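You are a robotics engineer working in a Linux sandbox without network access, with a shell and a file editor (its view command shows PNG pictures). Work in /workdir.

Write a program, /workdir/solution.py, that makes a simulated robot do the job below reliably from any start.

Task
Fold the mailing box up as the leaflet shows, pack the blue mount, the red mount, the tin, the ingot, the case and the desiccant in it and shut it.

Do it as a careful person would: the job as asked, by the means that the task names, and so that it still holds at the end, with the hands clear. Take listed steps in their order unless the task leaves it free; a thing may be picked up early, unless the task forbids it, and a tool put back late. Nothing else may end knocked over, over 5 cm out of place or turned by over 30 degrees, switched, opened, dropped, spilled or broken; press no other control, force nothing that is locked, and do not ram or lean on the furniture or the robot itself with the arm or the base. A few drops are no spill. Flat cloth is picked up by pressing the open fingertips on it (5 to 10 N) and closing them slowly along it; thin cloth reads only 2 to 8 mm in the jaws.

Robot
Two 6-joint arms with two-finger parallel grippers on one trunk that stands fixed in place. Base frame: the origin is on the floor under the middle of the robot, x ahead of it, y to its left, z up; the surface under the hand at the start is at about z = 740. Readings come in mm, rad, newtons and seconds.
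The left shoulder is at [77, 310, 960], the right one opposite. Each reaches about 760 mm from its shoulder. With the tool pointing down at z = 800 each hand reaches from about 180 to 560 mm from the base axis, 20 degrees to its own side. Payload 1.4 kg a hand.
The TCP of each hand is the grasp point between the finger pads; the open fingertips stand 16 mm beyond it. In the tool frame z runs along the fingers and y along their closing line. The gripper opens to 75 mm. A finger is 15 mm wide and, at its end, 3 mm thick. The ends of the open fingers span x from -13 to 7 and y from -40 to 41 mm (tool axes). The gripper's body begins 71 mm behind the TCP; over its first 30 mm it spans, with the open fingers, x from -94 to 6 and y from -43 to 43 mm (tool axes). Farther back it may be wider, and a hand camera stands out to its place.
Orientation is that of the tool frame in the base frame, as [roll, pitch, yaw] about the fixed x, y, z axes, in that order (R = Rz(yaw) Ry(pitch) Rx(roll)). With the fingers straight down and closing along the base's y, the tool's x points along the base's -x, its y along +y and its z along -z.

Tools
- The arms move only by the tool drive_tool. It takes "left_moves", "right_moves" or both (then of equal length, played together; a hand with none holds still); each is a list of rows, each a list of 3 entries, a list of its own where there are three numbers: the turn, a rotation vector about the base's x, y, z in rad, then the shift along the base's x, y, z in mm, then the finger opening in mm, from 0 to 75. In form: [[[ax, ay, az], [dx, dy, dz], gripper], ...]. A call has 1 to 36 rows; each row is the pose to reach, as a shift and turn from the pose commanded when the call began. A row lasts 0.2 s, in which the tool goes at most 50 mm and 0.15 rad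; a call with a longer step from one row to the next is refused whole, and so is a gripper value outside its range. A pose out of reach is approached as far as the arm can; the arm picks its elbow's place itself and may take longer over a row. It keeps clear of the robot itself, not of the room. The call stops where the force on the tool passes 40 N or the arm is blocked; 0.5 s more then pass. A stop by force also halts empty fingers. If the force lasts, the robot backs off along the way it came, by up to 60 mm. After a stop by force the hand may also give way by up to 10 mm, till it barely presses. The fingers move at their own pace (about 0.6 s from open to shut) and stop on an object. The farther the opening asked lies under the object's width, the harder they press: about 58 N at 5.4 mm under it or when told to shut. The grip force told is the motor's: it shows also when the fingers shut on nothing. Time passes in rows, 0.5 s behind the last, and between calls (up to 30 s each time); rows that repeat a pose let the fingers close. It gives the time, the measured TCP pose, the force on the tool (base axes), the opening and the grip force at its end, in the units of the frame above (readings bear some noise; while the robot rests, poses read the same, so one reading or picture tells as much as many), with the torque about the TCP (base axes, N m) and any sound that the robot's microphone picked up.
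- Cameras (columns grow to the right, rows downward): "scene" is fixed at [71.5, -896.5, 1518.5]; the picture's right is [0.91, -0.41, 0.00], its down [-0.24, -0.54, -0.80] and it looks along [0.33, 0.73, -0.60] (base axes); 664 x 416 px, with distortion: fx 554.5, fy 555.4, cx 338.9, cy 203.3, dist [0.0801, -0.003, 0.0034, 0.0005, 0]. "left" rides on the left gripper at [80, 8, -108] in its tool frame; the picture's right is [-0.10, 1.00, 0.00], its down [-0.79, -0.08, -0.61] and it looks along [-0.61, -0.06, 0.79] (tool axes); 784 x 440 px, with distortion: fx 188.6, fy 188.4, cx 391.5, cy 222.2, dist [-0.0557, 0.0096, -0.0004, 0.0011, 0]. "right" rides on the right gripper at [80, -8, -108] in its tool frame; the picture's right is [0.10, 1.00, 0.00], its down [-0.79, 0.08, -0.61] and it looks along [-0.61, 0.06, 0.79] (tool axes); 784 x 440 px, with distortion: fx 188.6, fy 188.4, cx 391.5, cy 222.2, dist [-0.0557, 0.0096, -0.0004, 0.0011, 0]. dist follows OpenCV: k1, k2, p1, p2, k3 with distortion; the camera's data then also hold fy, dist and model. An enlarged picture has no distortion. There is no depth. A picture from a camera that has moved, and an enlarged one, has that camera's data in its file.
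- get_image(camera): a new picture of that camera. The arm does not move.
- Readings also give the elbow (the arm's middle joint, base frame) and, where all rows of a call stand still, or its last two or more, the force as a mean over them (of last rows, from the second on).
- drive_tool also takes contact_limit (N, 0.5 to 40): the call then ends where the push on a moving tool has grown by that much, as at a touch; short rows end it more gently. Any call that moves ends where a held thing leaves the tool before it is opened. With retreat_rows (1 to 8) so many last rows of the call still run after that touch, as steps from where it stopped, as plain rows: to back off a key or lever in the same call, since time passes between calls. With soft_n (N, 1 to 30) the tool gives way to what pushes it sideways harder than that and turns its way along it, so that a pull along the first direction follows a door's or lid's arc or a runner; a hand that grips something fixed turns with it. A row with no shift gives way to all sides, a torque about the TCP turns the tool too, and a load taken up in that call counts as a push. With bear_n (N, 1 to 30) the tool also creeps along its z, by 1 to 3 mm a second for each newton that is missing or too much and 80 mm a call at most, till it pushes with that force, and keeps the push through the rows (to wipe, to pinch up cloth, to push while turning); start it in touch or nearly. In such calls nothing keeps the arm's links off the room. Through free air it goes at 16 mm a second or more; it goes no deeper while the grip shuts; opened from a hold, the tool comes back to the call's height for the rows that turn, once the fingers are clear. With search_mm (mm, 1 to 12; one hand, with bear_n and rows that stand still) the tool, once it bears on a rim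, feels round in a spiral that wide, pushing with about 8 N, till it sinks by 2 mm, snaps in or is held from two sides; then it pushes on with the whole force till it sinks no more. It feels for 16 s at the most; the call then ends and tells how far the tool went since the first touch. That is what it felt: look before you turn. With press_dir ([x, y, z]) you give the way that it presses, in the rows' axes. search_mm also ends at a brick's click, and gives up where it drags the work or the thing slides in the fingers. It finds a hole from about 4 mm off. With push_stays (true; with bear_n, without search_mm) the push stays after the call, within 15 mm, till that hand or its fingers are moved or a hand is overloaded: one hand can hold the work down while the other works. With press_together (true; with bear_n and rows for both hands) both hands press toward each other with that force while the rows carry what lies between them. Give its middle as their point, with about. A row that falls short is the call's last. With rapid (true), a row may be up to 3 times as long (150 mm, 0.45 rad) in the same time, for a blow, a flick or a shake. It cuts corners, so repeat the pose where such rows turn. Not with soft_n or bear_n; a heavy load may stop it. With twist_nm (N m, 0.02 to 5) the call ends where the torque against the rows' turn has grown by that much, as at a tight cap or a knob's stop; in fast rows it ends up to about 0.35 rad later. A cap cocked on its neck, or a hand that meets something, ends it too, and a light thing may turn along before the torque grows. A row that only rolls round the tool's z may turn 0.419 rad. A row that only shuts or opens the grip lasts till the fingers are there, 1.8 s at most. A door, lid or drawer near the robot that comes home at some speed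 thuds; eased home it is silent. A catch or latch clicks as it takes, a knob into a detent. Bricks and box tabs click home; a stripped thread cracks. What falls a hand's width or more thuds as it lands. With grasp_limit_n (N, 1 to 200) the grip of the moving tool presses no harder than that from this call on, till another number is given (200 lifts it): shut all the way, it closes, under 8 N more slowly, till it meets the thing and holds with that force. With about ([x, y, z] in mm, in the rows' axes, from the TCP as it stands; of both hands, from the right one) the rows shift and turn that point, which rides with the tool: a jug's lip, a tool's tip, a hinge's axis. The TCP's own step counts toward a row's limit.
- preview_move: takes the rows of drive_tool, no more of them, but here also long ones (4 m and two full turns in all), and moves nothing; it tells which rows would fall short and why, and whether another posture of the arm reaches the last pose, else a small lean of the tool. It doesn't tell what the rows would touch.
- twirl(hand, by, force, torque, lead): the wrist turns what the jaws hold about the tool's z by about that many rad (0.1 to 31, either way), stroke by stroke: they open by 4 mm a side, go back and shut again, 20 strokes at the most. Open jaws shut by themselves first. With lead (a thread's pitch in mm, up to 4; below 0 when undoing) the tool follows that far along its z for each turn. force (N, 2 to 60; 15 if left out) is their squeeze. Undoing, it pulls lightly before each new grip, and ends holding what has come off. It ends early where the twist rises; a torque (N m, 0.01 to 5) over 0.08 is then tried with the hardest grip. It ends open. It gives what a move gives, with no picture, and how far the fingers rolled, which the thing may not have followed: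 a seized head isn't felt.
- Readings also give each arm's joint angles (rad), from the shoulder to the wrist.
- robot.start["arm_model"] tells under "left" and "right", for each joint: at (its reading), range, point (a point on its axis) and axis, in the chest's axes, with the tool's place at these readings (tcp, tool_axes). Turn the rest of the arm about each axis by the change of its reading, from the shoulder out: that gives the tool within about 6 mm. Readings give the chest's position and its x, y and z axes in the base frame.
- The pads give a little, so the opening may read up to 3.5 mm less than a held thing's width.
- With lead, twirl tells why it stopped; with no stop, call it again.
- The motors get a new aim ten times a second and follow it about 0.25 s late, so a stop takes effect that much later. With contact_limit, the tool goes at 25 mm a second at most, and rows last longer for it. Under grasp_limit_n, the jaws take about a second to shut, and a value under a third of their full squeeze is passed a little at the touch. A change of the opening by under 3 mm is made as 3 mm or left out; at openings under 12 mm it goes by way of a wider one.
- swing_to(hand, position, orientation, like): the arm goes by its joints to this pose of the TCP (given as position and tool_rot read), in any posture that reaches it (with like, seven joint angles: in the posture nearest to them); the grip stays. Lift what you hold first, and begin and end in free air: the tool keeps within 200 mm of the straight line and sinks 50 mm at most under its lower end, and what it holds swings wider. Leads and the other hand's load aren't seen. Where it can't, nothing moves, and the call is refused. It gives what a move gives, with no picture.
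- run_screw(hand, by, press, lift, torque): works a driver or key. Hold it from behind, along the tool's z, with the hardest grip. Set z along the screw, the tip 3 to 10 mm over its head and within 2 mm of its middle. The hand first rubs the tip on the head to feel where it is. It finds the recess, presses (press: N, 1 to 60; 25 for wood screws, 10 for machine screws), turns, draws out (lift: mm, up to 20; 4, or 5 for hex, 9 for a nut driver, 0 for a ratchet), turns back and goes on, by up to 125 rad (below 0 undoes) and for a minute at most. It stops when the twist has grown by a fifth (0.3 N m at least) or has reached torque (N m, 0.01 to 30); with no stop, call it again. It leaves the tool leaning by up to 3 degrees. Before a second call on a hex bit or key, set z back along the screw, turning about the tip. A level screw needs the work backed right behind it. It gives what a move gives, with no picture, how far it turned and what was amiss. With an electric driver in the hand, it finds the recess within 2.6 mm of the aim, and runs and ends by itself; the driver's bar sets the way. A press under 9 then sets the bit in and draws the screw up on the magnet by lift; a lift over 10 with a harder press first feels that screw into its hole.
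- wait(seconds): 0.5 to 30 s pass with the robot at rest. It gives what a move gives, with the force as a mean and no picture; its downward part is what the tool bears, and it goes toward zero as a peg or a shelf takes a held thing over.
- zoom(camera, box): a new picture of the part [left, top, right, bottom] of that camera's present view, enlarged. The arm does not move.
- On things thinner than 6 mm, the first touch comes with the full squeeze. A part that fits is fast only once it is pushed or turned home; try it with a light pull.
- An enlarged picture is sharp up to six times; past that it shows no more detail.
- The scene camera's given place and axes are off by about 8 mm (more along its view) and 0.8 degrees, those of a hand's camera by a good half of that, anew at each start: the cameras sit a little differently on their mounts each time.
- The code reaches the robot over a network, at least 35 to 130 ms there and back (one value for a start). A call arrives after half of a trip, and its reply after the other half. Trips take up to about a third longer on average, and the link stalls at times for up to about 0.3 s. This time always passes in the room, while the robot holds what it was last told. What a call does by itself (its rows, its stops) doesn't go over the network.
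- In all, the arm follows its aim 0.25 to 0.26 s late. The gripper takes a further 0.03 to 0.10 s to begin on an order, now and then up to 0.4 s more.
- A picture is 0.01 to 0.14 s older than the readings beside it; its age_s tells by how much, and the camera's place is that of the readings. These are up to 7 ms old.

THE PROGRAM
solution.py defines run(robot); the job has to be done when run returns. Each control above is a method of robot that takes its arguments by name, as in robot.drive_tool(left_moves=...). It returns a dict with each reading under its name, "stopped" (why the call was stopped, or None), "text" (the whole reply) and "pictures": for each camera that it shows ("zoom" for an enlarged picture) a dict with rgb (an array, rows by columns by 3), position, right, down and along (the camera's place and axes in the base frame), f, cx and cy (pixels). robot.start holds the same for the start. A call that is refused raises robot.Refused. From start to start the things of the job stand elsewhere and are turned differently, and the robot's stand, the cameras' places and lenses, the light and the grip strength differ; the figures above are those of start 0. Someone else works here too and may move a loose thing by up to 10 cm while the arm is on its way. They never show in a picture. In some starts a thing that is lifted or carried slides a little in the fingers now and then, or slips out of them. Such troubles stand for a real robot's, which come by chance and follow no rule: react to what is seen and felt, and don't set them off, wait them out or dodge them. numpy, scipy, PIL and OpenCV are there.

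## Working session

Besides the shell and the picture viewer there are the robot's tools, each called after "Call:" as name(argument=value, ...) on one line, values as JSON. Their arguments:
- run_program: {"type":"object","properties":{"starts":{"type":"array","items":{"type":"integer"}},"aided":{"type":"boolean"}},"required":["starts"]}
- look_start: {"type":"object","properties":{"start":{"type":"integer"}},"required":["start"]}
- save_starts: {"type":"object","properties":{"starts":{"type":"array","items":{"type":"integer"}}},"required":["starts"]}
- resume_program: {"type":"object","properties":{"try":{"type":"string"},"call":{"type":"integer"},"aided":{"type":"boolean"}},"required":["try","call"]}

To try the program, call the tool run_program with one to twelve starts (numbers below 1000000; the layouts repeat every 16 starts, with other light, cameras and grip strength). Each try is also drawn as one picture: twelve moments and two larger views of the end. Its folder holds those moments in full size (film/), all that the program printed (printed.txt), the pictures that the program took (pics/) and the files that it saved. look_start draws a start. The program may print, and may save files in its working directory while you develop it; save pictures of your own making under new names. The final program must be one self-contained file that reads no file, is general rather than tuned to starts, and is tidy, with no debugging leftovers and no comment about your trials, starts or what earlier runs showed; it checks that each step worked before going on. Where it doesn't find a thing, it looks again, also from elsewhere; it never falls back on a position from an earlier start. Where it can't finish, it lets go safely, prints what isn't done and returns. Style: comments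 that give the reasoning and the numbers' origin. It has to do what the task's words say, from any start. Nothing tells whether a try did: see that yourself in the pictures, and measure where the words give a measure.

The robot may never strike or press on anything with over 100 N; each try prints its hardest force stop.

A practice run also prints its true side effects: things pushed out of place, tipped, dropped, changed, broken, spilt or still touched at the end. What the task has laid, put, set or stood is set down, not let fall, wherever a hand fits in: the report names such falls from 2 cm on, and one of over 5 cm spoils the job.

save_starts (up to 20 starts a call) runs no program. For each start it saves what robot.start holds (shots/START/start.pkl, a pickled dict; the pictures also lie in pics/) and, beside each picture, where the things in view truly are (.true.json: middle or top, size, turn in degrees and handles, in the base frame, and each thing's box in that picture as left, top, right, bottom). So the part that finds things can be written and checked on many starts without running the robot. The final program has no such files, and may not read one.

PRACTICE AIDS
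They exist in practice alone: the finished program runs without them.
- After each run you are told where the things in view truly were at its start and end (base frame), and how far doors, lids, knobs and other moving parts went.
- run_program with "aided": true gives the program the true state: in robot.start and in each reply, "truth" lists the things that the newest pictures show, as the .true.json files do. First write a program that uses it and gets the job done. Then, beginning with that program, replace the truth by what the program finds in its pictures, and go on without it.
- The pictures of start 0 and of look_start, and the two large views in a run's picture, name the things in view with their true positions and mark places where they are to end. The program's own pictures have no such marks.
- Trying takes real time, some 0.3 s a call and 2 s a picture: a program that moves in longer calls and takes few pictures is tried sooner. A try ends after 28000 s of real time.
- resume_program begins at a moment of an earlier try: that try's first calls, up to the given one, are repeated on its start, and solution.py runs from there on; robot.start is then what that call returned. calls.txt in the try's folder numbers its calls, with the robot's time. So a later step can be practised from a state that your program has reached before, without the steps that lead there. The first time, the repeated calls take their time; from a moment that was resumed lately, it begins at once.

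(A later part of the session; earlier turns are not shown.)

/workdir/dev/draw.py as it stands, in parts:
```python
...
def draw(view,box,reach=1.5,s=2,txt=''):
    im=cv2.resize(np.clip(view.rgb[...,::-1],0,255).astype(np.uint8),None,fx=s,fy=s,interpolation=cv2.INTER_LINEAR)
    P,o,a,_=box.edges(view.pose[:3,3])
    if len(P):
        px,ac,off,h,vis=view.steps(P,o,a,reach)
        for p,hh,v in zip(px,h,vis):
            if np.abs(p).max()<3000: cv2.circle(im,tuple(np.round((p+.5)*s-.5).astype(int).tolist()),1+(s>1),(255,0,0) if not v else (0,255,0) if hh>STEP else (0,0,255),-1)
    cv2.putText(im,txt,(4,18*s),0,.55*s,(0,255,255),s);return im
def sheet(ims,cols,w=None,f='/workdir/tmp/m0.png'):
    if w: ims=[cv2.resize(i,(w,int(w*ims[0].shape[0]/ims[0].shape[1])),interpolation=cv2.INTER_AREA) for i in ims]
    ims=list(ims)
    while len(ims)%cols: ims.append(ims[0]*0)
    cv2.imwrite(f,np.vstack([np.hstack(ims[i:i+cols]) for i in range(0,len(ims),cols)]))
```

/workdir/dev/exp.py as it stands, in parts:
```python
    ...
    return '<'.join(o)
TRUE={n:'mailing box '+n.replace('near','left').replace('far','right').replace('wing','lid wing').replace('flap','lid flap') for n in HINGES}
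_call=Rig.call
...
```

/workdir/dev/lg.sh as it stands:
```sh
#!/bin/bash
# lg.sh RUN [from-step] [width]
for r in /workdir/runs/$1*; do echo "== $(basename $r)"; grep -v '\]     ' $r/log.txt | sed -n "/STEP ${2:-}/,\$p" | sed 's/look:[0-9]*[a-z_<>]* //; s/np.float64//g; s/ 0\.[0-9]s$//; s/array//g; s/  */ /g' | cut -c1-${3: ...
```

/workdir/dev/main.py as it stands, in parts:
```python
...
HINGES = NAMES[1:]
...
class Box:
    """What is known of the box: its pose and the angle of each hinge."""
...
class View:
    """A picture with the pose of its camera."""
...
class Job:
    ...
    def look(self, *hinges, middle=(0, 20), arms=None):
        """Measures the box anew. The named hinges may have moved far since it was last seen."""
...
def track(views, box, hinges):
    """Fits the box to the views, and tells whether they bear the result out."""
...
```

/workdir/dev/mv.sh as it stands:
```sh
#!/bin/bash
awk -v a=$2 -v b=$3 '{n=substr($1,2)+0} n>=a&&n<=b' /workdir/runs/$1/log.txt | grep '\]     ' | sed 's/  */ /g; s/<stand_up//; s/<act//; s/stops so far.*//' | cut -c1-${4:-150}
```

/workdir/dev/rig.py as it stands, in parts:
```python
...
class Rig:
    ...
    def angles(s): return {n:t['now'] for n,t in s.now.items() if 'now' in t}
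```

Call:
run_program(starts=[8,14,6,7], aided=true)

```text
start 8: the program ran to its end; ended at 311 s after 195 calls; force stops 1, the hardest at 40 N; side effects: none; picture: runs/071_start8/film.png
truly, at the start (base frame, mm): mailing box middle [442.0, 260.0, 741.0], turned 6.0 degrees; blue mount middle [461.0, -214.0, 749.0], turned -122.0 degrees; mailing box inside top [442.0, 261.0, 743.0], turned 6.0 degrees; red mount middle [297.0, -22.0, 749.0], turned 44.0 degrees; tin middle [362.0, -301.0, 750.0], turned 99.0 degrees; ingot middle [477.0, 10.0, 748.0], turned -9.0 degrees; case middle [476.0, -122.0, 749.0], turned 105.0 degrees; desiccant middle [613.0, -97.0, 751.0], turned -170.0 degrees; mailing box left front ear middle [334.0, 135.0, 741.0], turned to -0.0 degrees (shut 90.0, open 0.0); mailing box wall top middle [456.0, 122.0, 741.0], turned to -0.0 degrees (shut 90.0, open 0.0); mailing box front wall middle [453.0, 149.0, 741.0], turned to -0.0 degrees (shut 90.0, open 0.0); mailing box inner wall middle [459.0, 95.0, 741.0], turned to 0.0 degrees (shut 90.0, open 0.0); mailing box left side middle [322.0, 247.0, 741.0], turned to 0.0 degrees (shut 90.0, open 0.0); mailing box left back ear middle [311.0, 357.0, 741.0], turned to 0.0 degrees (shut 90.0, open 0.0); mailing box right front ear middle [573.0, 160.0, 741.0], turned to -0.0 degrees (shut 90.0, open 0.0); mailing box back wall middle [431.0, 370.0, 741.0], turned to -0.0 degrees (shut 90.0, open 0.0)
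truly, at the end (base frame, mm): mailing box middle [406.0, 257.0, 742.0], turned 1.0 degrees; blue mount middle [461.0, -214.0, 749.0], turned -122.0 degrees; mailing box inside top [406.0, 259.0, 743.0], turned 1.0 degrees; red mount middle [334.0, -156.0, 749.0], turned 14.0 degrees; tin middle [362.0, -301.0, 750.0], turned 99.0 degrees; ingot middle [529.0, -155.0, 748.0], turned -73.0 degrees; case middle [514.0, -289.0, 749.0], turned 92.0 degrees; desiccant middle [613.0, -97.0, 751.0], turned -170.0 degrees; mailing box right side middle [524.0, 258.0, 752.0], turned to 26.9 degrees (shut 90.0, open 0.0); leaflet middle [740.0, 248.0, 873.0], turned -83.0 degrees; mailing box right back ear middle [523.0, 368.0, 752.0], turned to 0.1 degrees (shut 90.0, open 0.0); mailing box right front ear middle [525.0, 146.0, 752.0], turned to 0.0 degrees (shut 90.0, open 0.0); mailing box back wall middle [405.0, 368.0, 742.0], turned to -0.1 degrees (shut 90.0, open 0.0); mailing box front wall middle [407.0, 146.0, 742.0], turned to 0.3 degrees (shut 90.0, open 0.0); mailing box right lid wing middle [514.0, 477.0, 742.0], turned to 0.1 degrees (shut 90.0, open 0.0); mailing box wall top middle [407.0, 119.0, 742.0], turned to -0.0 degrees (shut 90.0, open 0.0)
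truly, parts that move: mailing box left front ear turns from 90 (shut) to 0 (open) degrees: -0 at the start, -0 to 0.1 on the way, 0.1 at the end; mailing box wall top turns from 90 (shut) to 0 (open) degrees: -0 at the start, -0 to -0 on the way, -0 at the end; mailing box front wall turns from 90 (shut) to 0 (open) degrees: -0 at the start, -0 to 0.3 on the way, 0.3 at the end; mailing box inner wall turns from 90 (shut) to 0 (open) degrees: 0 at the start, 0 to 0 on the way, -0 at the end; mailing box left side turns from 90 (shut) to 0 (open) degrees: 0 at the start, 0 to 0.2 on the way, 0.2 at the end; mailing box left back ear turns from 90 (shut) to 0 (open) degrees: 0 at the start, 0 to 0.1 on the way, 0.1 at the end; mailing box right front ear turns from 90 (shut) to 0 (open) degrees: -0 at the start, -0 to -0 on the way, 0 at the end; mailing box back wall turns from 90 (shut) to 0 (open) degrees: -0 at the start, -0.1 to 0.2 on the way, -0.1 at the end

start 14: the program ran to its end; ended at 740 s after 427 calls; force stops 2, the hardest at 40 N; side effects: none; picture: runs/071_start14/film.png
truly, at the start (base frame, mm): mailing box middle [496.0, 235.0, 741.0], turned -31.0 degrees; blue mount middle [510.0, -25.0, 749.0], turned -134.0 degrees; mailing box inside top [496.0, 236.0, 743.0], turned -31.0 degrees; red mount middle [560.0, -333.0, 749.0], turned 117.0 degrees; tin middle [453.0, -270.0, 750.0], turned -53.0 degrees; ingot middle [656.0, -184.0, 748.0], turned 14.0 degrees; case middle [621.0, -110.0, 749.0], turned 127.0 degrees; desiccant middle [366.0, -188.0, 751.0], turned 14.0 degrees; mailing box left front ear middle [335.0, 199.0, 741.0], turned to -0.0 degrees (shut 90.0, open 0.0); mailing box inner wall middle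 [412.0, 93.0, 741.0], turned to 0.0 degrees (shut 90.0, open 0.0); mailing box wall top middle [425.0, 116.0, 741.0], turned to -0.0 degrees (shut 90.0, open 0.0); mailing box front wall middle [439.0, 139.0, 741.0], turned to -0.0 degrees (shut 90.0, open 0.0); mailing box left side middle [392.0, 296.0, 741.0], turned to 0.0 degrees (shut 90.0, open 0.0); mailing box right front ear middle [542.0, 77.0, 741.0], turned to -0.0 degrees (shut 90.0, open 0.0); mailing box right side middle [600.0, 173.0, 741.0], turned to 0.0 degrees (shut 90.0, open 0.0); mailing box left back ear middle [448.0, 391.0, 741.0], turned to 0.0 degrees (shut 90.0, open 0.0)
truly, at the end (base frame, mm): mailing box middle [395.0, 179.0, 742.0], turned -2.0 degrees; blue mount middle [471.0, -157.0, 749.0], turned -148.0 degrees; mailing box inside top [395.0, 181.0, 743.0], turned -2.0 degrees; red mount middle [560.0, -333.0, 749.0], turned 117.0 degrees; tin middle [453.0, -270.0, 750.0], turned -53.0 degrees; ingot middle [656.0, -184.0, 748.0], turned 14.0 degrees; case middle [621.0, -110.0, 749.0], turned 127.0 degrees; desiccant middle [366.0, -188.0, 751.0], turned 14.0 degrees; mailing box inner wall middle [391.0, 66.0, 803.0], turned to 9.9 degrees (shut 90.0, open 0.0); mailing box right front ear middle [463.0, 91.0, 769.0], turned to 84.6 degrees (shut 90.0, open 0.0); mailing box right side middle [495.0, 176.0, 765.0], turned to 82.0 degrees (shut 90.0, open 0.0); mailing box wall top middle [391.0, 58.0, 777.0], turned to 55.9 degrees (shut 90.0, open 0.0); mailing box front wall middle [392.0, 75.0, 758.0], turned to 42.1 degrees (shut 90.0, open 0.0); mailing box left front ear middle [323.0, 96.0, 768.0], turned to 84.6 degrees (shut 90.0, open 0.0); mailing box right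 back ear middle [499.0, 286.0, 765.0], turned to -1.0 degrees (shut 90.0, open 0.0); mailing box left side middle [297.0, 183.0, 766.0], turned to 84.9 degrees (shut 90.0, open 0.0)
truly, parts that move: mailing box left front ear turns from 90 (shut) to 0 (open) degrees: -0 at the start, -19.8 to 145.7 on the way, 84.6 at the end; mailing box inner wall turns from 90 (shut) to 0 (open) degrees: 0 at the start, 0 to 26.3 on the way, 9.9 at the end; mailing box wall top turns from 90 (shut) to 0 (open) degrees: -0 at the start, -0.1 to 100.6 on the way, 55.9 at the end; mailing box front wall turns from 90 (shut) to 0 (open) degrees: -0 at the start, -0.6 to 93.3 on the way, 42.1 at the end; mailing box left side turns from 90 (shut) to 0 (open) degrees: 0 at the start, 0 to 144.9 on the way, 84.9 at the end; mailing box right front ear turns from 90 (shut) to 0 (open) degrees: -0 at the start, -11 to 145.7 on the way, 84.6 at the end; mailing box right side turns from 90 (shut) to 0 (open) degrees: 0 at the start, 0 to 139.8 on the way, 82 at the end; mailing box left back ear turns from 90 (shut) to 0 (open) degrees: 0 at the start, -20.2 to 0.7 on the way, -7.5 at the end

start 6: the program ran to its end; ended at 720 s after 426 calls; force stops 0; side effects: none; picture: runs/071_start6/film.png
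truly, at the start (base frame, mm): mailing box middle [342.0, 243.0, 741.0], turned -33.0 degrees; blue mount middle [241.0, -19.0, 749.0], turned -110.0 degrees; mailing box inside top [342.0, 244.0, 743.0], turned -33.0 degrees; red mount middle [312.0, -42.0, 749.0], turned 84.0 degrees; tin middle [237.0, -99.0, 750.0], turned 5.0 degrees; ingot middle [394.0, 32.0, 748.0], turned 66.0 degrees; case middle [579.0, -141.0, 749.0], turned 2.0 degrees; desiccant middle [353.0, -104.0, 751.0], turned 85.0 degrees; mailing box front wall middle [281.0, 150.0, 741.0], turned to -0.0 degrees (shut 90.0, open 0.0); mailing box wall top middle [266.0, 127.0, 741.0], turned to -0.0 degrees (shut 90.0, open 0.0); mailing box right side middle [443.0, 177.0, 741.0], turned to 0.0 degrees (shut 90.0, open 0.0); mailing box inner wall middle [252.0, 104.0, 741.0], turned to -0.0 degrees (shut 90.0, open 0.0); mailing box left side middle [240.0, 308.0, 741.0], turned to -0.0 degrees (shut 90.0, open 0.0); mailing box right front ear middle [382.0, 83.0, 741.0], turned to 0.0 degrees (shut 90.0, open 0.0); mailing box back wall middle [402.0, 335.0, 741.0], turned to 0.0 degrees (shut 90.0, open 0.0); mailing box left front ear middle [179.0, 214.0, 741.0], turned to -0.0 degrees (shut 90.0, open 0.0)
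truly, at the end (base frame, mm): mailing box middle [405.0, 182.0, 741.0], turned 4.0 degrees; blue mount middle [475.0, -215.0, 749.0], turned 156.0 degrees; mailing box inside top [405.0, 184.0, 743.0], turned 4.0 degrees; red mount middle [328.0, -192.0, 749.0], turned 60.0 degrees; tin middle [237.0, -99.0, 750.0], turned 5.0 degrees; ingot middle [398.0, -229.0, 748.0], turned -78.0 degrees; case middle [579.0, -141.0, 749.0], turned 2.0 degrees; desiccant middle [404.0, -166.0, 751.0], turned 76.0 degrees; mailing box right side middle [503.0, 189.0, 766.0], turned to 85.1 degrees (shut 90.0, open 0.0); mailing box right back ear middle [501.0, 299.0, 765.0], turned to -12.2 degrees (shut 90.0, open 0.0); mailing box right front ear middle [517.0, 78.0, 765.0], turned to -11.9 degrees (shut 90.0, open 0.0); mailing box back wall middle [397.0, 293.0, 742.0], turned to 0.0 degrees (shut 90.0, open 0.0); mailing box left side middle [306.0, 175.0, 766.0], turned to 84.0 degrees (shut 90.0, open 0.0); mailing box front wall middle [413.0, 72.0, 742.0], turned to 0.2 degrees (shut 90.0, open 0.0); mailing box left back ear middle [295.0, 284.0, 765.0], turned to -7.5 degrees (shut 90.0, open 0.0); mailing box wall top middle [415.0, 44.0, 742.0], turned to 0.0 degrees (shut 90.0, open 0.0)
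truly, parts that move: mailing box front wall turns from 90 (shut) to 0 (open) degrees: -0 at the start, -0 to 0.6 on the way, 0.2 at the end; mailing box wall top turns from 90 (shut) to 0 (open) degrees: -0 at the start, -0.1 to -0 on the way, 0 at the end; mailing box right side turns from 90 (shut) to 0 (open) degrees: 0 at the start, 0 to 148 on the way, 85.1 at the end; mailing box inner wall turns from 90 (shut) to 0 (open) degrees: -0 at the start, -0 to -0 on the way, -0 at the end; mailing box left side turns from 90 (shut) to 0 (open) degrees: -0 at the start, -0 to 145 on the way, 84 at the end; mailing box right front ear turns from 90 (shut) to 0 (open) degrees: 0 at the start, -27.8 to 0 on the way, -11.9 at the end; mailing box back wall turns from 90 (shut) to 0 (open) degrees: 0 at the start, -0.4 to 0.3 on the way, 0 at the end; mailing box left front ear turns from 90 (shut) to 0 (open) degrees: -0 at the start, -20 to -0 on the way, -7.3 at the end

start 7: the program ran to its end; ended at 689 s after 386 calls; force stops 0; side effects: none; picture: runs/071_start7/film.png
truly, at the start (base frame, mm): mailing box middle [468.0, 92.0, 741.0], turned -3.0 degrees; blue mount middle [373.0, -186.0, 749.0], turned -61.0 degrees; mailing box inside top [468.0, 94.0, 743.0], turned -3.0 degrees; red mount middle [502.0, -272.0, 749.0], turned -158.0 degrees; tin middle [481.0, -377.0, 750.0], turned 49.0 degrees; ingot middle [696.0, -197.0, 748.0], turned -62.0 degrees; case middle [607.0, -236.0, 749.0], turned 175.0 degrees; desiccant middle [401.0, -302.0, 751.0], turned 25.0 degrees; mailing box left front ear middle [342.0, -14.0, 741.0], turned to -0.0 degrees (shut 90.0, open 0.0); mailing box left side middle [348.0, 99.0, 741.0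], turned to 0.0 degrees (shut 90.0, open 0.0); mailing box left back ear middle [354.0, 209.0, 741.0], turned to 0.0 degrees (shut 90.0, open 0.0); mailing box front wall middle [463.0, -18.0, 741.0], turned to -0.0 degrees (shut 90.0, open 0.0); mailing box wall top middle [461.0, -45.0, 741.0], turned to -0.0 degrees (shut 90.0, open 0.0); mailing box inner wall middle [460.0, -72.0, 741.0], turned to 0.0 degrees (shut 90.0, open 0.0); mailing box back wall middle [474.0, 203.0, 741.0], turned to -0.0 degrees (shut 90.0, open 0.0); mailing box left lid wing middle [369.0, 317.0, 741.0], turned to 0.0 degrees (shut 90.0, open 0.0)
truly, at the end (base frame, mm): mailing box middle [427.0, 184.0, 742.0], turned 8.0 degrees; blue mount middle [373.0, -186.0, 749.0], turned -61.0 degrees; mailing box inside top [426.0, 186.0, 743.0], turned 8.0 degrees; red mount middle [502.0, -272.0, 749.0], turned -158.0 degrees; tin middle [481.0, -377.0, 750.0], turned 49.0 degrees; ingot middle [696.0, -197.0, 748.0], turned -62.0 degrees; case middle [607.0, -236.0, 749.0], turned 175.0 degrees; desiccant middle [401.0, -302.0, 751.0], turned 25.0 degrees; mailing box right side middle [525.0, 197.0, 766.0], turned to 84.5 degrees (shut 90.0, open 0.0); mailing box right back ear middle [515.0, 307.0, 765.0], turned to -10.7 degrees (shut 90.0, open 0.0); mailing box right front ear middle [545.0, 87.0, 765.0], turned to -10.3 degrees (shut 90.0, open 0.0); mailing box left side middle [329.0, 171.0, 766.0], turned to 85.8 degrees (shut 90.0, open 0.0); mailing box back wall middle [412.0, 294.0, 742.0], turned to -0.0 degrees (shut 90.0, open 0.0); mailing box front wall middle [441.0, 75.0, 742.0], turned to 0.2 degrees (shut 90.0, open 0.0); mailing box left back ear middle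 [310.0, 280.0, 765.0], turned to -9.5 degrees (shut 90.0, open 0.0); mailing box wall top middle [445.0, 47.0, 742.0], turned to -0.0 degrees (shut 90.0, open 0.0)
truly, parts that move: mailing box left front ear turns from 90 (shut) to 0 (open) degrees: -0 at the start, -23 to 0.1 on the way, -9.2 at the end; mailing box left side turns from 90 (shut) to 0 (open) degrees: 0 at the start, 0 to 146 on the way, 85.8 at the end; mailing box left back ear turns from 90 (shut) to 0 (open) degrees: 0 at the start, -23.3 to 0.3 on the way, -9.5 at the end; mailing box front wall turns from 90 (shut) to 0 (open) degrees: -0 at the start, -0 to 0.6 on the way, 0.2 at the end; mailing box wall top turns from 90 (shut) to 0 (open) degrees: -0 at the start, -0 to -0 on the way, -0 at the end; mailing box inner wall turns from 90 (shut) to 0 (open) degrees: 0 at the start, 0 to 0 on the way, -0 at the end; mailing box back wall turns from 90 (shut) to 0 (open) degrees: -0 at the start, -0.8 to 0.3 on the way, -0 at the end; mailing box left lid wing turns from 90 (shut) to 0 (open) degrees: 0 at the start, 0 to 0.1 on the way, 0.1 at the end
```

```bash
cd /workdir && dev/lg.sh 071 fold_far 200
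```

```text
== 071_start14
[109 157s] STEP fold_far_side cpu 12
[112 161s] LOOK True [495.7 238.5 -30.7] moved [ 1.3 -0.2 -0.4] err [-0.3 3.5 0.3] ev [239. 239.] {}
[123 180s] LOOK True [427.5 233.7 -34.4] moved [55.8 -4.8 -3.7] err [ 0.5 1.7 -0.4] ev [403.6 506. ] {'far side': (-1, 0.1)}
[134 200s] LOOK True [393.1 234.9 -36. ] moved [20.9 1.2 -1.6] err [ 0.1 1.9 -0. ] ev [409.8 410. ] {'far side': (-1, 0.1)}
[143 224s] FORK far side (64.0, 45.9, -3.5, 0, 42.2) 14
[149 232s] LOOK True [392.2 235.6 -36.2] moved [-0.9 0.7 -0.2] err [-0.8 2.6 -0.2] ev [378.4 379. ] {'far side': (10, 10.0)}
[155 251s] LETGO row 7 (left hand): the force on the tool passed its limit at 40 N (th act:1472 stand_up:1400 g:53 fork:1353
[167 264s] LOOK True [387.5 238.8 -36.5] moved [-4.7 3.1 -0.3] err [-0.5 2.8 -0.5] ev [374. 374.] {'far side': (19, 20.0)}
[176 289s] FORK far side (70.6, 57.1, -1, 10, 42.9) 33
[182 297s] LOOK True [366.7 256. -39. ] moved [-20.8 17.2 -2.4] err [-0.3 2. 0. ] ev [358. 358.] {'far side': (25, 28.5)}
[188 316s] LETGO row 7 (left hand): the force on the tool passed its limit at 40 N (th act:1472 stand_up:1400 g:53 fork:1353
[199 328s] LOOK True [360.4 262. -39.7] moved [-6.3 6. -0.8] err [-1.6 2. 0.3] ev [366.7 367. ] {'far side': (25, 34.3)}
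[208 353s] FORK far side (38.0, 36.6, -1, 18, 36.6) 39
[214 360s] LOOK True [338.9 282.5 -42.3] moved [-21.4 20.5 -2.6] err [-1.1 2.5 -0.3] ev [330.2 336. ] {'far side': (54, 51.8)}
[232 400s] LOOK True [419.1 187.6 0.4] moved [-0.9 0.6 0.4] err [1.1 1.6 0.4] ev [305.1 307. ] {'far side': (83, 82.0)}
[232 400s] STEP fold_near_side cpu 17
[241 422s] FORK near side (74.2, 65.0, -4.2, 10, 44.2) 14
[248 430s] LOOK True [435.4 187.4 1.9] moved [16.3 -0.1 1.5] err [ 1.4 1.4 -0.1] ev [339. 341.] {'near side': (13, 13.8)}
[257 452s] FORK near side (72.6, 61.1, -1, 0, 44.2) 27
[264 460s] LOOK True [458.2 191. 3.9] moved [22.8 3.5 2. ] err [ 1.2 2. -0.1] ev [324.9 325. ] {'near side': (22, 24.7)}
[273 472s] LOOK True [436.8 188.1 2.8] moved [16.8 1.1 -1.1] err [0.8 1.1 0.8] ev [193. 193.] {}
[282 494s] FORK near side (68.3, 51.5, -1, 18, 40.9) 36
[289 502s] LOOK True [460.5 190.9 4.4] moved [23.7 2.7 1.5] err [0.5 1.9 0.4] ev [320.6 321. ] {'near side': (29, 31.2)}
[298 513s] LOOK True [438.2 187.3 3.3] moved [18.2 0.3 -1.1] err [0.2 1.3 0.3] ev [193. 193.] {}
[315 551s] LOOK True [383.3 163.1 0.4] moved [ 3.3 -2.9 0.4] err [2.3 1.1 0.4] ev [331.8 337. ] {'near side': (85, 84.9)}
[315 551s] STEP fold_front_ears cpu 19
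[335 595s] LOOK True [379.9 162.8 1.2] moved [-3.3 -0.3 0.8] err [1.9 0.8 0.2] ev [316. 322.] {'near front ear': (88, 84.9)}
[355 640s] LOOK True [380. 165.2 1. ] moved [ 0. 2.4 -0.2] err [ 1. 2.2 -0. ] ev [330. 341.] {'far front ear': (86, 84.9)}
[355 640s] STEP crease_front_wall cpu 20
[373 673s] LOOK True [399.8 137.3 0.7] moved [-0.2 2.3 0.7] err [-0.2 1.3 -0.3] ev [288.4 295. ] {'front wall': (30, 25.4)}
[373 673s] STEP fold_front_wall cpu 21
[426 739s] LOOK True [399.7 182.7 -1.4] moved [-0.1 45.4 -2.1] err [4.7 3.7 0.6] ev [227.6 232. ] {'front wall': (27, 42.1), 'wall top': (79, 55.9), 'inner wall': (96, 9.9), 'far side': (86, 82.0)}
[426 739s] FAILED Failed('the front wall has not clicked home') run:81 fold_front_wall:1565 repeat:1270
== 071_start6
[151 215s] STEP fold_far_side cpu 13
[154 218s] LOOK True [341.2 240.8 -33.4] moved [-0.1 -0.4 -0.1] err [-0.8 -2.2 -0.4] ev [234. 234.] {}
[163 242s] FORK far side (64.0, 50.2, -3.5, 0, 42.8) 14
[169 250s] LOOK True [337.7 242.3 -33.6] moved [-3.5 1.5 -0.3] err [-1.3 -1.7 -0.6] ev [365. 382.] {'far side': (10, 10.6)}
[178 274s] FORK far side (69.4, 58.0, -1, 18, 44.2) 24
[184 282s] LOOK True [318.6 256.1 -35.4] moved [-19.1 13.8 -1.8] err [-1.4 -0.9 -0.4] ev [343. 348.] {'far side': (20, 21.0)}
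[193 307s] FORK far side (70.4, 56.4, -1, 10, 41.8) 34
[199 314s] LOOK True [295.1 274.2 -37.9] moved [-23.5 18.1 -2.5] err [-0.9 -1.8 0.1] ev [307.7 318. ] {'far side': (28, 29.2)}
[211 334s] LOOK True [315.8 271.5 -36.7] moved [-13.4 -2.7 1.2] err [-1.2 -2.5 -0.7] ev [358.3 363. ] {'far side': (30, 28.9)}
[228 372s] LOOK True [417.9 187. 0.5] moved [-2.1 -0. 0.5] err [-0.1 -3. -0.5] ev [346. 353.] {'far side': (87, 86.8)}
[228 372s] STEP fold_near_side cpu 16
[237 394s] FORK near side (60.8, 43.8, -3.5, 0, 43.8) 14
[244 403s] LOOK True [416.9 187.8 0.8] moved [-1. 0.8 0.4] err [-0.1 -2.2 -0.2] ev [342.4 345. ] {'near side': (10, 9.7)}
[253 426s] FORK near side (65.4, 56.2, -1, 18, 44.2) 24
[260 435s] LOOK True [432.8 187.4 1.7] moved [16. -0.3 0.9] err [-0.2 -3.6 -0.3] ev [383.5 385. ] {'near side': (19, 19.4)}
[269 457s] FORK near side (65.2, 52.0, -1, 10, 43.2) 33
[276 466s] LOOK True [452. 190.7 3.3] moved [19.1 3.3 1.6] err [-0. -3.3 0.3] ev [378.6 381. ] {'near side': (27, 25.5)}
[285 477s] LOOK True [430.9 188.8 2.1] moved [10.9 1.8 -1.1] err [ 0.9 -2.2 0.1] ev [224. 224.] {}
[294 499s] FORK near side (66.4, 51.0, -1, 0, 40.4) 41
[301 507s] LOOK True [454. 190.6 4.3] moved [23.1 1.8 2.2] err [-0. -2.4 0.3] ev [379.6 382. ] {'near side': (33, 31.2)}
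[310 518s] LOOK True [436.4 187.1 3.4] moved [16.4 0.1 -1. ] err [-0.6 -2.9 0.4] ev [223. 223.] {}
[327 556s] LOOK True [391.1 156.2 0.7] moved [11.1 -9.8 0.7] err [ 1.1 -2.8 -0.3] ev [385.1 398. ] {'near side': (10, 84.9), 'near back ear': (5, -7.6)}
[336 566s] LOOK True [408.9 171.1 2.3] moved [-11.1 -15.9 1.7] err [ 0.9 -2.9 0.3] ev [209. 209.] {'near side': (10, 84.6), 'near back ear': (5, -7.6)}
[345 585s] FORK near side (43.4, 42.8, -1, 18, 42.8) 24
[352 595s] LOOK True [406.1 170.7 2.3] moved [-2.8 -0.4 -0.1] err [-0.9 -2.3 0.3] ev [331.7 334. ] {'near side': (6, 84.5), 'near back ear': (5, -7.6)}
[361 615s] FORK near side (42.4, 40.8, -4.2, 10, 40.8) 20
[368 624s] LOOK True [400. 170.9 2.4] moved [-6.1 0.2 0.1] err [-0. -2.1 0.4] ev [326.8 329. ] {'near side': (6, 84.3), 'near back ear': (5, -7.6)}
[377 634s] LOOK True [414.6 179.3 3.7] moved [-5.4 -7.7 1.3] err [ 0.6 -2.7 -0.3] ev [215. 215.] {'near side': (6, 84.3), 'near back ear': (5, -7.6)}
[386 654s] FORK near side (41.2, 42.4, -3.5, 0, 42.4) 20
[393 663s] LOOK True [407.5 180.2 3.7] moved [-7.1 0.8 0. ] err [-0.5 -1.8 -0.3] ev [332. 334.] {'near side': (6, 84.1), 'near back ear': (5, -7.6)}
[402 683s] FORK near side (43.2, 41.2, -5, 18, 41.2) 20
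[409 691s] LOOK True [405.1 181.3 4. ] moved [-2.4 1.1 0.4] err [ 0.1 -1.7 0. ] ev [328.5 331. ] {'near side': (8, 84.0), 'near back ear': (5, -7.6)}
[418 711s] FORK near side (40.8, 42.4, -1, 10, 42.4) 22
[425 720s] LOOK True [404.1 180.6 4.2] moved [-1. -0.6 0.1] err [-0.9 -1.4 0.2] ev [331.2 334. ] {'near side': (8, 84.0), 'near back ear': (5, -7.5)}
[425 720s] FAILED Failed('the near side is not up') run:81 fold_near_side:1483 repeat:1270
== 071_start7
[95 140s] STEP fold_far_side cpu 8
[98 145s] LOOK True [480. 89.7 -2.8] moved [ 1.8 -0.8 0.2] err [12. -2.3 0.2] ev [207. 207.] {}
[109 164s] LOOK True [362.4 83.3 -11.4] moved [38.4 -6.4 -8.5] err [10.4 -2.7 -0.4] ev [443. 446.] {'far side': (-2, 0.1)}
[120 182s] LOOK True [334.3 98.8 -13. ] moved [ 9.9 -10.7 -1.7] err [ 9.3 -2.2 -0. ] ev [376.4 378. ] {'far side': (-1, 0.1)}
[129 206s] FORK far side (58.7, 56.3, -3.5, 0, 56.1) 14
[135 214s] LOOK True [335.9 98.5 -13.1] moved [ 1.5 -0.3 -0.1] err [ 8.9 -2.5 -0.1] ev [352.3 361. ] {'far side': (13, 12.2)}
[144 240s] FORK far side (68.2, 50.3, -1, 18, 43.5) 27
[150 247s] LOOK True [318.2 102.7 -14.8] moved [-17.6 4.2 -1.7] err [ 8.2 -2.3 -0.8] ev [352.4 362. ] {'far side': (25, 22.4)}
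[159 272s] FORK far side (67.3, 54.4, -1, 10, 41.1) 39
[165 280s] LOOK True [299. 109.3 -16.8] moved [-19.2 6.6 -2. ] err [ 8. -1.7 0.2] ev [345. 355.] {'far side': (32, 29.6)}
[182 317s] LOOK True [416.5 184.3 0.1] moved [-3.5 -2.7 0.1] err [ 9.5 -2.7 0.1] ev [333.8 341. ] {'far side': (87, 86.1)}
[182 317s] STEP fold_near_side cpu 11
[191 339s] FORK near side (74.0, 69.0, -3.5, 0, 69.0) 14
[198 348s] LOOK True [432.5 185.3 1.7] moved [16. 1. 1.5] err [ 9.5 -3.7 -0.3] ev [366.8 372. ] {'near side': (15, 16.2)}
[207 371s] FORK near side (74.3, 58.8, -1, 18, 43.2) 29
[214 380s] LOOK True [466.6 188. 4.4] moved [34.1 2.6 2.7] err [ 9.6 -4. -0.6] ev [364.9 366. ] {'near side': (25, 28.3)}
[223 392s] LOOK True [440. 186.8 3.2] moved [20. -0.2 -1.2] err [10. -3.2 0.2] ev [223.2 224. ] {}
[232 414s] FORK near side (71.9, 54.7, -1, 10, 38.4) 39
[239 423s] LOOK True [472.5 188.9 5.6] moved [32.5 2.1 2.4] err [ 7.5 -4.1 -0.4] ev [227.3 242. ] {'near side': (48, 32.3), 'far side': (113, 84.8)}
[248 435s] LOOK True [448.9 188. 4.6] moved [28.9 1. -1. ] err [ 9.9 -3. -0.4] ev [143. 143.] {'near side': (43, 32.3), 'far side': (113, 84.7)}
[257 446s] LOOK True [436.4 187.6 4.1] moved [16.4 0.6 -0.5] err [ 9.4 -2.4 0.1] ev [137. 137.] {'near side': (41, 32.3), 'far side': (113, 84.7)}
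[274 484s] LOOK True [381. 161.6 0.3] moved [ 1. -4.4 0.3] err [ 9. -3.4 0.3] ev [350.9 405. ] {'near side': (9, 85.8), 'near back ear': (7, -9.6), 'far side': (117, 84.6), 'far front ear': (-3, -10.4
[283 496s] LOOK True [404.3 178.5 2. ] moved [-15.7 -8.5 1.7] err [ 8.3 -0.5 0. ] ev [107. 107.] {'near side': (9, 85.5), 'near back ear': (7, -9.6), 'far side': (117, 84.6), 'far front ear': (-3, -10
[292 518s] FORK near side (50.0, 41.5, -1, 0, 41.5) 23
[298 526s] LOOK True [420.2 176.3 3.9] moved [15.8 -2.2 1.9] err [13.2 -2.7 -0.1] ev [358.6 428. ] {'near side': (5, 85.8), 'near back ear': (9, -9.6), 'far side': (116, 84.6), 'far front ear': (-3, -
[307 548s] FORK near side (62.4, 42.8, -5, 18, 42.8) 19
[313 556s] LOOK True [429.7 177.3 5.1] moved [9.5 0.9 1.2] err [13.7 -1.7 0.1] ev [341.8 413. ] {'near side': (3, 85.8), 'near back ear': (11, -9.5), 'far side': (118, 84.5), 'far front ear': (-3, -10
[322 578s] FORK near side (73.3, 42.8, -4.2, 10, 42.8) 17
[328 586s] LOOK True [440.8 177.7 6.5] moved [11.2 0.4 1.4] err [14.8 -2.3 0.5] ev [315. 390.] {'near side': (3, 85.8), 'near back ear': (12, -9.5), 'far side': (116, 84.5), 'far front ear': (-4, -10.
[337 608s] FORK near side (74.0, 43.2, -3.5, 0, 43.2) 17
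[344 616s] LOOK True [446.2 177.1 7.4] moved [ 5.4 -0.6 0.9] err [15.2 -2.9 0.4] ev [310.7 384. ] {'near side': (3, 85.7), 'near back ear': (12, -9.5), 'far side': (113, 84.5), 'far front ear': (-3, -
[353 628s] LOOK True [428.3 178.9 6.5] moved [ 8.3 -8.1 -0.8] err [10.3 -4.1 0.5] ev [170. 175.] {'near side': (3, 85.5), 'near back ear': (12, -9.5), 'far side': (113, 84.5), 'far front ear': (-3, -1
[362 649s] FORK near side (71.1, 47.3, -5, 18, 43.7) 17
[369 658s] LOOK True [435.7 181.3 7.2] moved [7.4 2.4 0.6] err [13.7 -2.7 0.2] ev [313.9 387. ] {'near side': (4, 85.8), 'near back ear': (11, -9.5), 'far side': (113, 84.5), 'far front ear': (-3, -10
[378 680s] FORK near side (74.1, 46.9, -4.2, 10, 43.4) 18
[385 689s] LOOK True [435. 182.1 7.5] moved [-0.7 0.7 0.3] err [ 8. -1.9 -0.5] ev [294.4 381. ] {'near side': (-4, 85.8), 'near back ear': (7, -9.5), 'far side': (115, 84.5), 'far front ear': (-3, -10
[385 689s] FAILED Failed('the near side is not up') run:81 fold_near_side:1483 repeat:1270
== 071_start8
[137 198s] STEP fold_far_side cpu 11
[140 200s] LOOK True [426.1 259.7 6.2] moved [-0.1 -0.1 -0.1] err [-15.9 -0.3 0.2] ev [209. 209.] {}
[151 218s] LOOK True [401.1 259.3 4.5] moved [24.7 -0.4 -1.7] err [-17.9 -0.7 0.5] ev [401.2 436. ] {'far side': (-1, 0.1)}
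[160 242s] FORK far side (62.1, 44.0, -3.5, 0, 44.2) 14
[166 250s] LOOK True [397.8 260.2 4.1] moved [-3.3 0.8 -0.4] err [-17.2 0.2 0.1] ev [361.1 364. ] {'far side': (9, 8.5)}
[175 274s] FORK far side (71.2, 57.8, -1, 18, 43.9) 23
[181 282s] LOOK True [375.7 260.1 2.7] moved [-22. -0.1 -1.5] err [-17.3 0.1 -0.3] ev [327.3 332. ] {'far side': (23, 19.8)}
[190 305s] FORK far side (70.4, 53.2, -1, 10, 42.7) 37
[194 311s] FAILED Failed('the left hand stopped: out of reach') run:81 fold_far_side:1475 repeat:1268 view:836 travel:852 swing:347 play:280
```

```bash
cd /workdir && cat dev/off.py dev/draw.py; ls runs | tail -30 | tr '\n' ' '; ls runs/*/looks/*.pkl | wc -l; du -sh runs; df -h . | tail -1; grep -n -B3 -A12 "^19[2-5] " runs/071_start8/full.txt | cut -c1-260 | tail -60
```

```text
import sys,glob,pickle,json
sys.path.insert(0,'/workdir/dev')
import main
from main import *
from draw import *
np.set_printoptions(precision=1,suppress=True,linewidth=200)
def ck(run,name): return pickle.load(open(sorted(glob.glob(f'/workdir/runs/{run}/ck_{name}*.pkl'))[-1],'rb'))
def pic(f):
    p=json.load(open(f[:-4]+'.json'));p['rgb']=cv2.imread(f)[...,::-1];return p
def view_of(arm,f):
    p=pic(f);M=camera_pose(p)@inv(arm.mount);e=arm.errors;arm.errors=0*e;q,m=arm.solve(M);arm.errors=e
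    return View(p,arm.eye(q))
from main import *
def draw(view,box,reach=1.5,s=2,txt=''):
    im=cv2.resize(np.clip(view.rgb[...,::-1],0,255).astype(np.uint8),None,fx=s,fy=s,interpolation=cv2.INTER_LINEAR)
    P,o,a,_=box.edges(view.pose[:3,3])
    if len(P):
        px,ac,off,h,vis=view.steps(P,o,a,reach)
        for p,hh,v in zip(px,h,vis):
            if np.abs(p).max()<3000: cv2.circle(im,tuple(np.round((p+.5)*s-.5).astype(int).tolist()),1+(s>1),(255,0,0) if not v else (0,255,0) if hh>STEP else (0,0,255),-1)
    cv2.putText(im,txt,(4,18*s),0,.55*s,(0,255,255),s);return im
def sheet(ims,cols,w=None,f='/workdir/tmp/m0.png'):
    if w: ims=[cv2.resize(i,(w,int(w*ims[0].shape[0]/ims[0].shape[1])),interpolation=cv2.INTER_AREA) for i in ims]
    ims=list(ims)
    while len(ims)%cols: ims.append(ims[0]*0)
    cv2.imwrite(f,np.vstack([np.hstack(ims[i:i+cols]) for i in range(0,len(ims),cols)]))
061_start8 062_start1 062_start14 062_start6 062_start8 063_start1 063_start14 063_start6 063_start8 064_start7 065_start7 066_start20 066_start25 066_start4 066_start9 067_start21 067_start4 067_start9 068_start21 068_start4 068_start9 069_start14 069_start6 069_start7 069_start8 070_start7 071_start14 071_start6 071_start7 071_start8 531
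3.3G	runs
/dev/vda        252G  4.8G   77G   6% /
3130-chest position: [-0.1, 0.0, 960.1]
3131-chest axes: [[1.0, 0.0, 0.0], [0.0, 1.0, 0.0], [0.0, 0.0, 1.0]]
3132-stops so far: 1, the hardest at 40 N
3133:192 wait [512.  276.1 871.9] [ 348.2 -303.   964.9] [  7.2  28.6  95.3  40.6  86.2 -94. ] t: 306.9
3134-left_position: [597.5, 269.1, 921.8]
3135-left_tool_rot: [2.545, 0.049, 1.342]
3136-left_contact_force: [-0.2, -0.8, -1.0]
3137-left_mean force: [-0.05, -0.25, -1.13]
3138-left_torque: [0.04, -0.05, 0.06]
3139-left_opening: 74.6
3140-left_grip_force: 0.1
3141-left_joint angles: [0.105, 0.538, 0.0, 1.531, 0.483, 1.461, -1.648]
3142-left_elbow: [214.0, 284.0, 1187.0]
3143-right_position: [349.4, -301.1, 964.9]
3144-right_tool_rot: [3.135, -0.038, 3.124]
3145-right_contact_force: [1.1, 0.1, 0.3]
--
3152-chest position: [-0.1, 0.0, 960.1]
3153-chest axes: [[1.0, 0.0, 0.0], [0.0, 1.0, 0.0], [0.0, 0.0, 1.0]]
3154-stops so far: 1, the hardest at 40 N
3155:193 get_image [512.  276.1 871.9] [ 348.2 -303.   964.9] [  7.2  28.6  95.3  40.6  86.2 -94. ] 
3156:194 drive_tool [441.8 276.8 943.4] [ 348.2 -303.   964.9] [ 3.  23.4 83.7 61.1 89.3  1.5] t: 311.3
3157-left_position: [569.6, 265.4, 1002.1]
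3158-left_tool_rot: [2.814, 0.419, 2.972]
3159-left_contact_force: [-14.7, 3.4, -8.8]
3160-left_torque: [-0.22, -1.3, -0.06]
3161-left_opening: 74.6
3162-left_grip_force: 0.2
3163-left_joint angles: [0.173, 0.89, 0.0, 0.489, 1.346, 1.901, 0.003]
3164-left_elbow: [282.0, 260.9, 1125.8]
3165-left hand out of reach, approached as far as the arm can: row 17 (row 17: joint 4 at its end (1 is at the shoulder); short by 7.0 mm and 0.122 rad)
3166-right_position: [349.4, -301.1, 964.9]
3167-right_tool_rot: [3.135, -0.038, 3.124]
3168-right_contact_force: [0.5, 0.8, -0.1]
```

```bash
cd /workdir && dev/mv.sh 071_start8 183 196 260; grep -n -A22 "^19[01] " runs/071_start8/full.txt | grep -v chest | grep -v right_ | cut -c1-300
```

```text
[183 287s] fork:1342 l tip [110.7 12.5 42.8] lag [-0.3 2.5 3.7] o 75.0 F [-11.6, 2.5, 0.6] m 26 
[184 290s] fork:1344 l tip [106.5 12. 4.4] lag [ 8.5 2. -0.9] o 75.0 F [1.8, -0.1, 4.0] m 36 
[185 293s] fork:1347 l tip [98.3 12.4 -4.2] lag [-8. 0.4 -6.6] o 75.0 F [8.4, -1.3, 18.8] m 38 
[186 298s] fork:1349 l tip [97. 12.6 -4.4] lag [-9.3 0.6 -6.8] o 70.4 F [4.7, 0.7, 17.7] m 38 
[187 300s] fork:1353 l tip [87.8 12.6 8.1] lag [-14.6 0.6 -10.9] o 53.2 F [5.7, -0.4, 14.2] m 40 
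[189 303s] fork:1360 l tip [190.3 -2.6 69.1] lag [ 90.8 -13.5 52.4] o 48.6 F [0.2, 0.3, 3.9] m 36 
[190 305s] fork:1361 l tip [190.9 -1.9 113.3] lag [ 89.6 -12.7 45.3] o 74.6 F [7.4, -1.0, -2.5] m 37 
[191 306s] look:887<repeat l tip [209.7 0.1 155. ] lag [ 89.8 -14.4 45. ] o 74.6 F [0.5, -0.6, -3.3] m 24 
[194 311s] look:890<repeat l tip [182.1 7.4 243.8] lag [132.1 -10.3 58.8] o 74.6 F [-14.7, 3.4, -8.8] m 11 left hand out of reach, approached as far as the arm can: row 17 (row 17: joint 4 at its end (1 is at the shoulder); short by 7.0 mm and 0.122 rad) 
[195 311s] film {'far side': 26.9} [406.0, 257.0, 742.0] 1.0
3091:190 drive_tool [492.2 269.7 829.1] [ 348.2 -303.   964.9] [ 10.4  30.  104.5  28.5  91.9 -78.6] t: 304.6
3092-left_position: [577.1, 262.4, 878.6]
3093-left_tool_rot: [2.526, 0.024, 1.56]
3094-left_contact_force: [7.4, -1.0, -2.5]
3095-left_torque: [0.01, -0.06, -0.1]
3096-left_opening: 74.6
3097-left_grip_force: 0.1
3098-left_joint angles: [0.182, 0.55, 0.0, 1.71, 0.271, 1.651, -1.417]
3099-left_elbow: [214.9, 271.1, 1185.0]
3108-left joints allow a turn about the tool's z of: [0.524, -3.491]
3111-stops so far: 1, the hardest at 40 N
3112:191 drive_tool [512.  276.1 871.9] [ 348.2 -303.   964.9] [  7.2  28.6  95.3  40.6  86.2 -94. ] t: 305.8
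3113-left_position: [597.5, 269.1, 922.0]
3114-left_tool_rot: [2.543, 0.049, 1.341]
3115-left_contact_force: [0.5, -0.6, -3.3]
3116-left_torque: [0.0, -0.16, 0.05]
3117-left_opening: 74.6
3118-left_grip_force: 0.1
3119-left_joint angles: [0.105, 0.538, 0.0, 1.531, 0.485, 1.459, -1.648]
3120-left_elbow: [214.0, 284.0, 1187.0]
3129-left joints allow a turn about the tool's z of: [0.349, -3.84]
3132-stops so far: 1, the hardest at 40 N
3133-192 wait [512.  276.1 871.9] [ 348.2 -303.   964.9] [  7.2  28.6  95.3  40.6  86.2 -94. ] t: 306.9
3134-left_position: [597.5, 269.1, 921.8]
```

```bash
cd /workdir && awk '/^18[5-9] /{p=1} /^190 /{p=0} p' runs/071_start8/full.txt | grep -v chest | grep -v right_ | grep -v elbow | cut -c1-420
```

```text
185 drive_tool [410.8 268.4 701.9] [ 348.2 -303.   964.9] [  9.   56.1  90.6  48.4  83.4 -78.1] t: 292.6
left_position: [491.8, 270.9, 751.8]
left_tool_rot: [3.134, 0.033, 1.594]
left_contact_force: [8.4, -1.3, 18.8]
left_torque: [0.03, 0.06, 0.0]
left_opening: 75.0
left_grip_force: 0.0
left_joint angles: [0.155, 0.876, 0.0, 1.501, 0.75, 1.539, -1.393]
left joints allow a turn about the tool's z of: [0.524, -3.491]
186 drive_tool [410.8 268.4 701.9] [ 348.2 -303.   964.9] [  9.   56.1  90.6  48.4  83.4 -78.1] t: 298.2
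left_position: [491.0, 270.8, 751.7]
left_tool_rot: [3.135, 0.033, 1.595]
left_contact_force: [4.7, 0.7, 17.7]
left_mean force: [5.39, 0.09, 17.92]
left_torque: [0.03, 0.43, 0.02]
left_opening: 70.4
left_grip_force: 10.9
left_joint angles: [0.155, 0.874, 0.0, 1.506, 0.749, 1.539, -1.391]
left joints allow a turn about the tool's z of: [0.524, -3.491]
187 drive_tool [387.6 276.2 714.9] [ 348.2 -303.   964.9] [ 11.8  36.2 127.8   7.6  90.4 -75.7] t: 300.5
left_position: [475.1, 269.1, 771.5]
left_tool_rot: [2.665, 0.033, 1.587]
left_contact_force: [5.7, -0.4, 14.2]
left_torque: [0.0, 0.34, 0.1]
left_opening: 53.2
left_grip_force: 1.6
left_joint angles: [0.206, 0.55, 0.0, 2.169, -0.049, 1.644, -1.358]
left joints allow a turn about the tool's z of: [0.698, -3.491]
188 wait [387.6 276.2 714.9] [ 348.2 -303.   964.9] [ 11.8  36.2 127.8   7.6  90.4 -75.7] t: 301.7
left_position: [485.8, 269.9, 779.4]
left_tool_rot: [2.622, 0.029, 1.583]
left_contact_force: [0.8, 0.0, -0.3]
left_mean force: [3.57, -0.28, 14.19]
left_torque: [-0.01, -0.08, 0.01]
left_opening: 42.7
left_grip_force: 1.4
left_joint angles: [0.202, 0.543, 0.0, 2.161, -0.079, 1.651, -1.368]
stops so far: 1, the hardest at 40 N
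stopped (left hand): the force on the tool passed its limit at 40 N (the readings are from after the stop); the commanded pose is now the measured one
189 drive_tool [485.8 269.1 780.4] [ 348.2 -303.   964.9] [ 12.1  31.  124.6  -5.8  95.5 -78.2] t: 303.1
left_position: [570.8, 259.9, 835.4]
left_tool_rot: [2.283, 0.021, 1.557]
left_contact_force: [0.2, 0.3, 3.9]
left_torque: [-0.05, 0.15, -0.04]
left_opening: 48.6
left_grip_force: 0.0
left_joint angles: [0.206, 0.588, 0.0, 2.053, -0.351, 1.702, -1.429]
left joints allow a turn about the tool's z of: [0.524, -3.491]
stops so far: 1, the hardest at 40 N
```

```bash
cd /workdir && cat > dev/lk.py <<'EOF'
"""lk.py run look...: draws the fit and the truth"""
from off import *
TRUE={n:'mailing box '+n.replace('near','left').replace('far','right').replace('wing','lid wing').replace('flap','lid flap') for n in HINGES}
def load(f):
    vs,pose,ang,hinges,now=pickle.load(open(f,'rb'))
    return [View(p,M) for p,M in vs],Box(pose,ang),hinges,now
if __name__=='__main__':
    ims=[]
    for a in sys.argv[1:]:
        run,n=a.split(':');views,box,hinges,now=load(f'/workdir/runs/{run}/looks/{int(n):04d}.pkl')
        print('prior',box.place,{k:round(v) for k,v in box.angles.items() if abs(v)>2})
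        ok=main.track(views,box,hinges)
        print(ok,box.place,{k:(round(v),now.get(TRUE[k],{}).get('now')) for k,v in box.angles.items() if abs(v)>2 or k in hinges})
        ims+=[draw(v,box,txt=a)[40:700,200:1400] for v in views]
    sheet(ims,2,900)
EOF
cd dev && python3 lk.py 071_start6:327 071_start7:239
```

```text
prior [380. 166.   0.] {'near side': 91, 'far side': 86, 'far front ear': -12, 'far back ear': -12}
True [391.1 156.2   0.7] {'near side': (10, 84.9), 'near front ear': (6, None), 'near back ear': (5, -7.6), 'far side': (86, 85.3), 'far front ear': (-12, -11.9), 'far back ear': (-12, -12.3)}
prior [440.  186.8   3.2] {'near side': 39, 'far side': 86, 'far front ear': -10, 'far back ear': -11}
True [472.5 188.9   5.6] {'near side': (48, 32.3), 'far side': (113, 84.8), 'far front ear': (-10, -10.5), 'far back ear': (-11, -10.8)}
```

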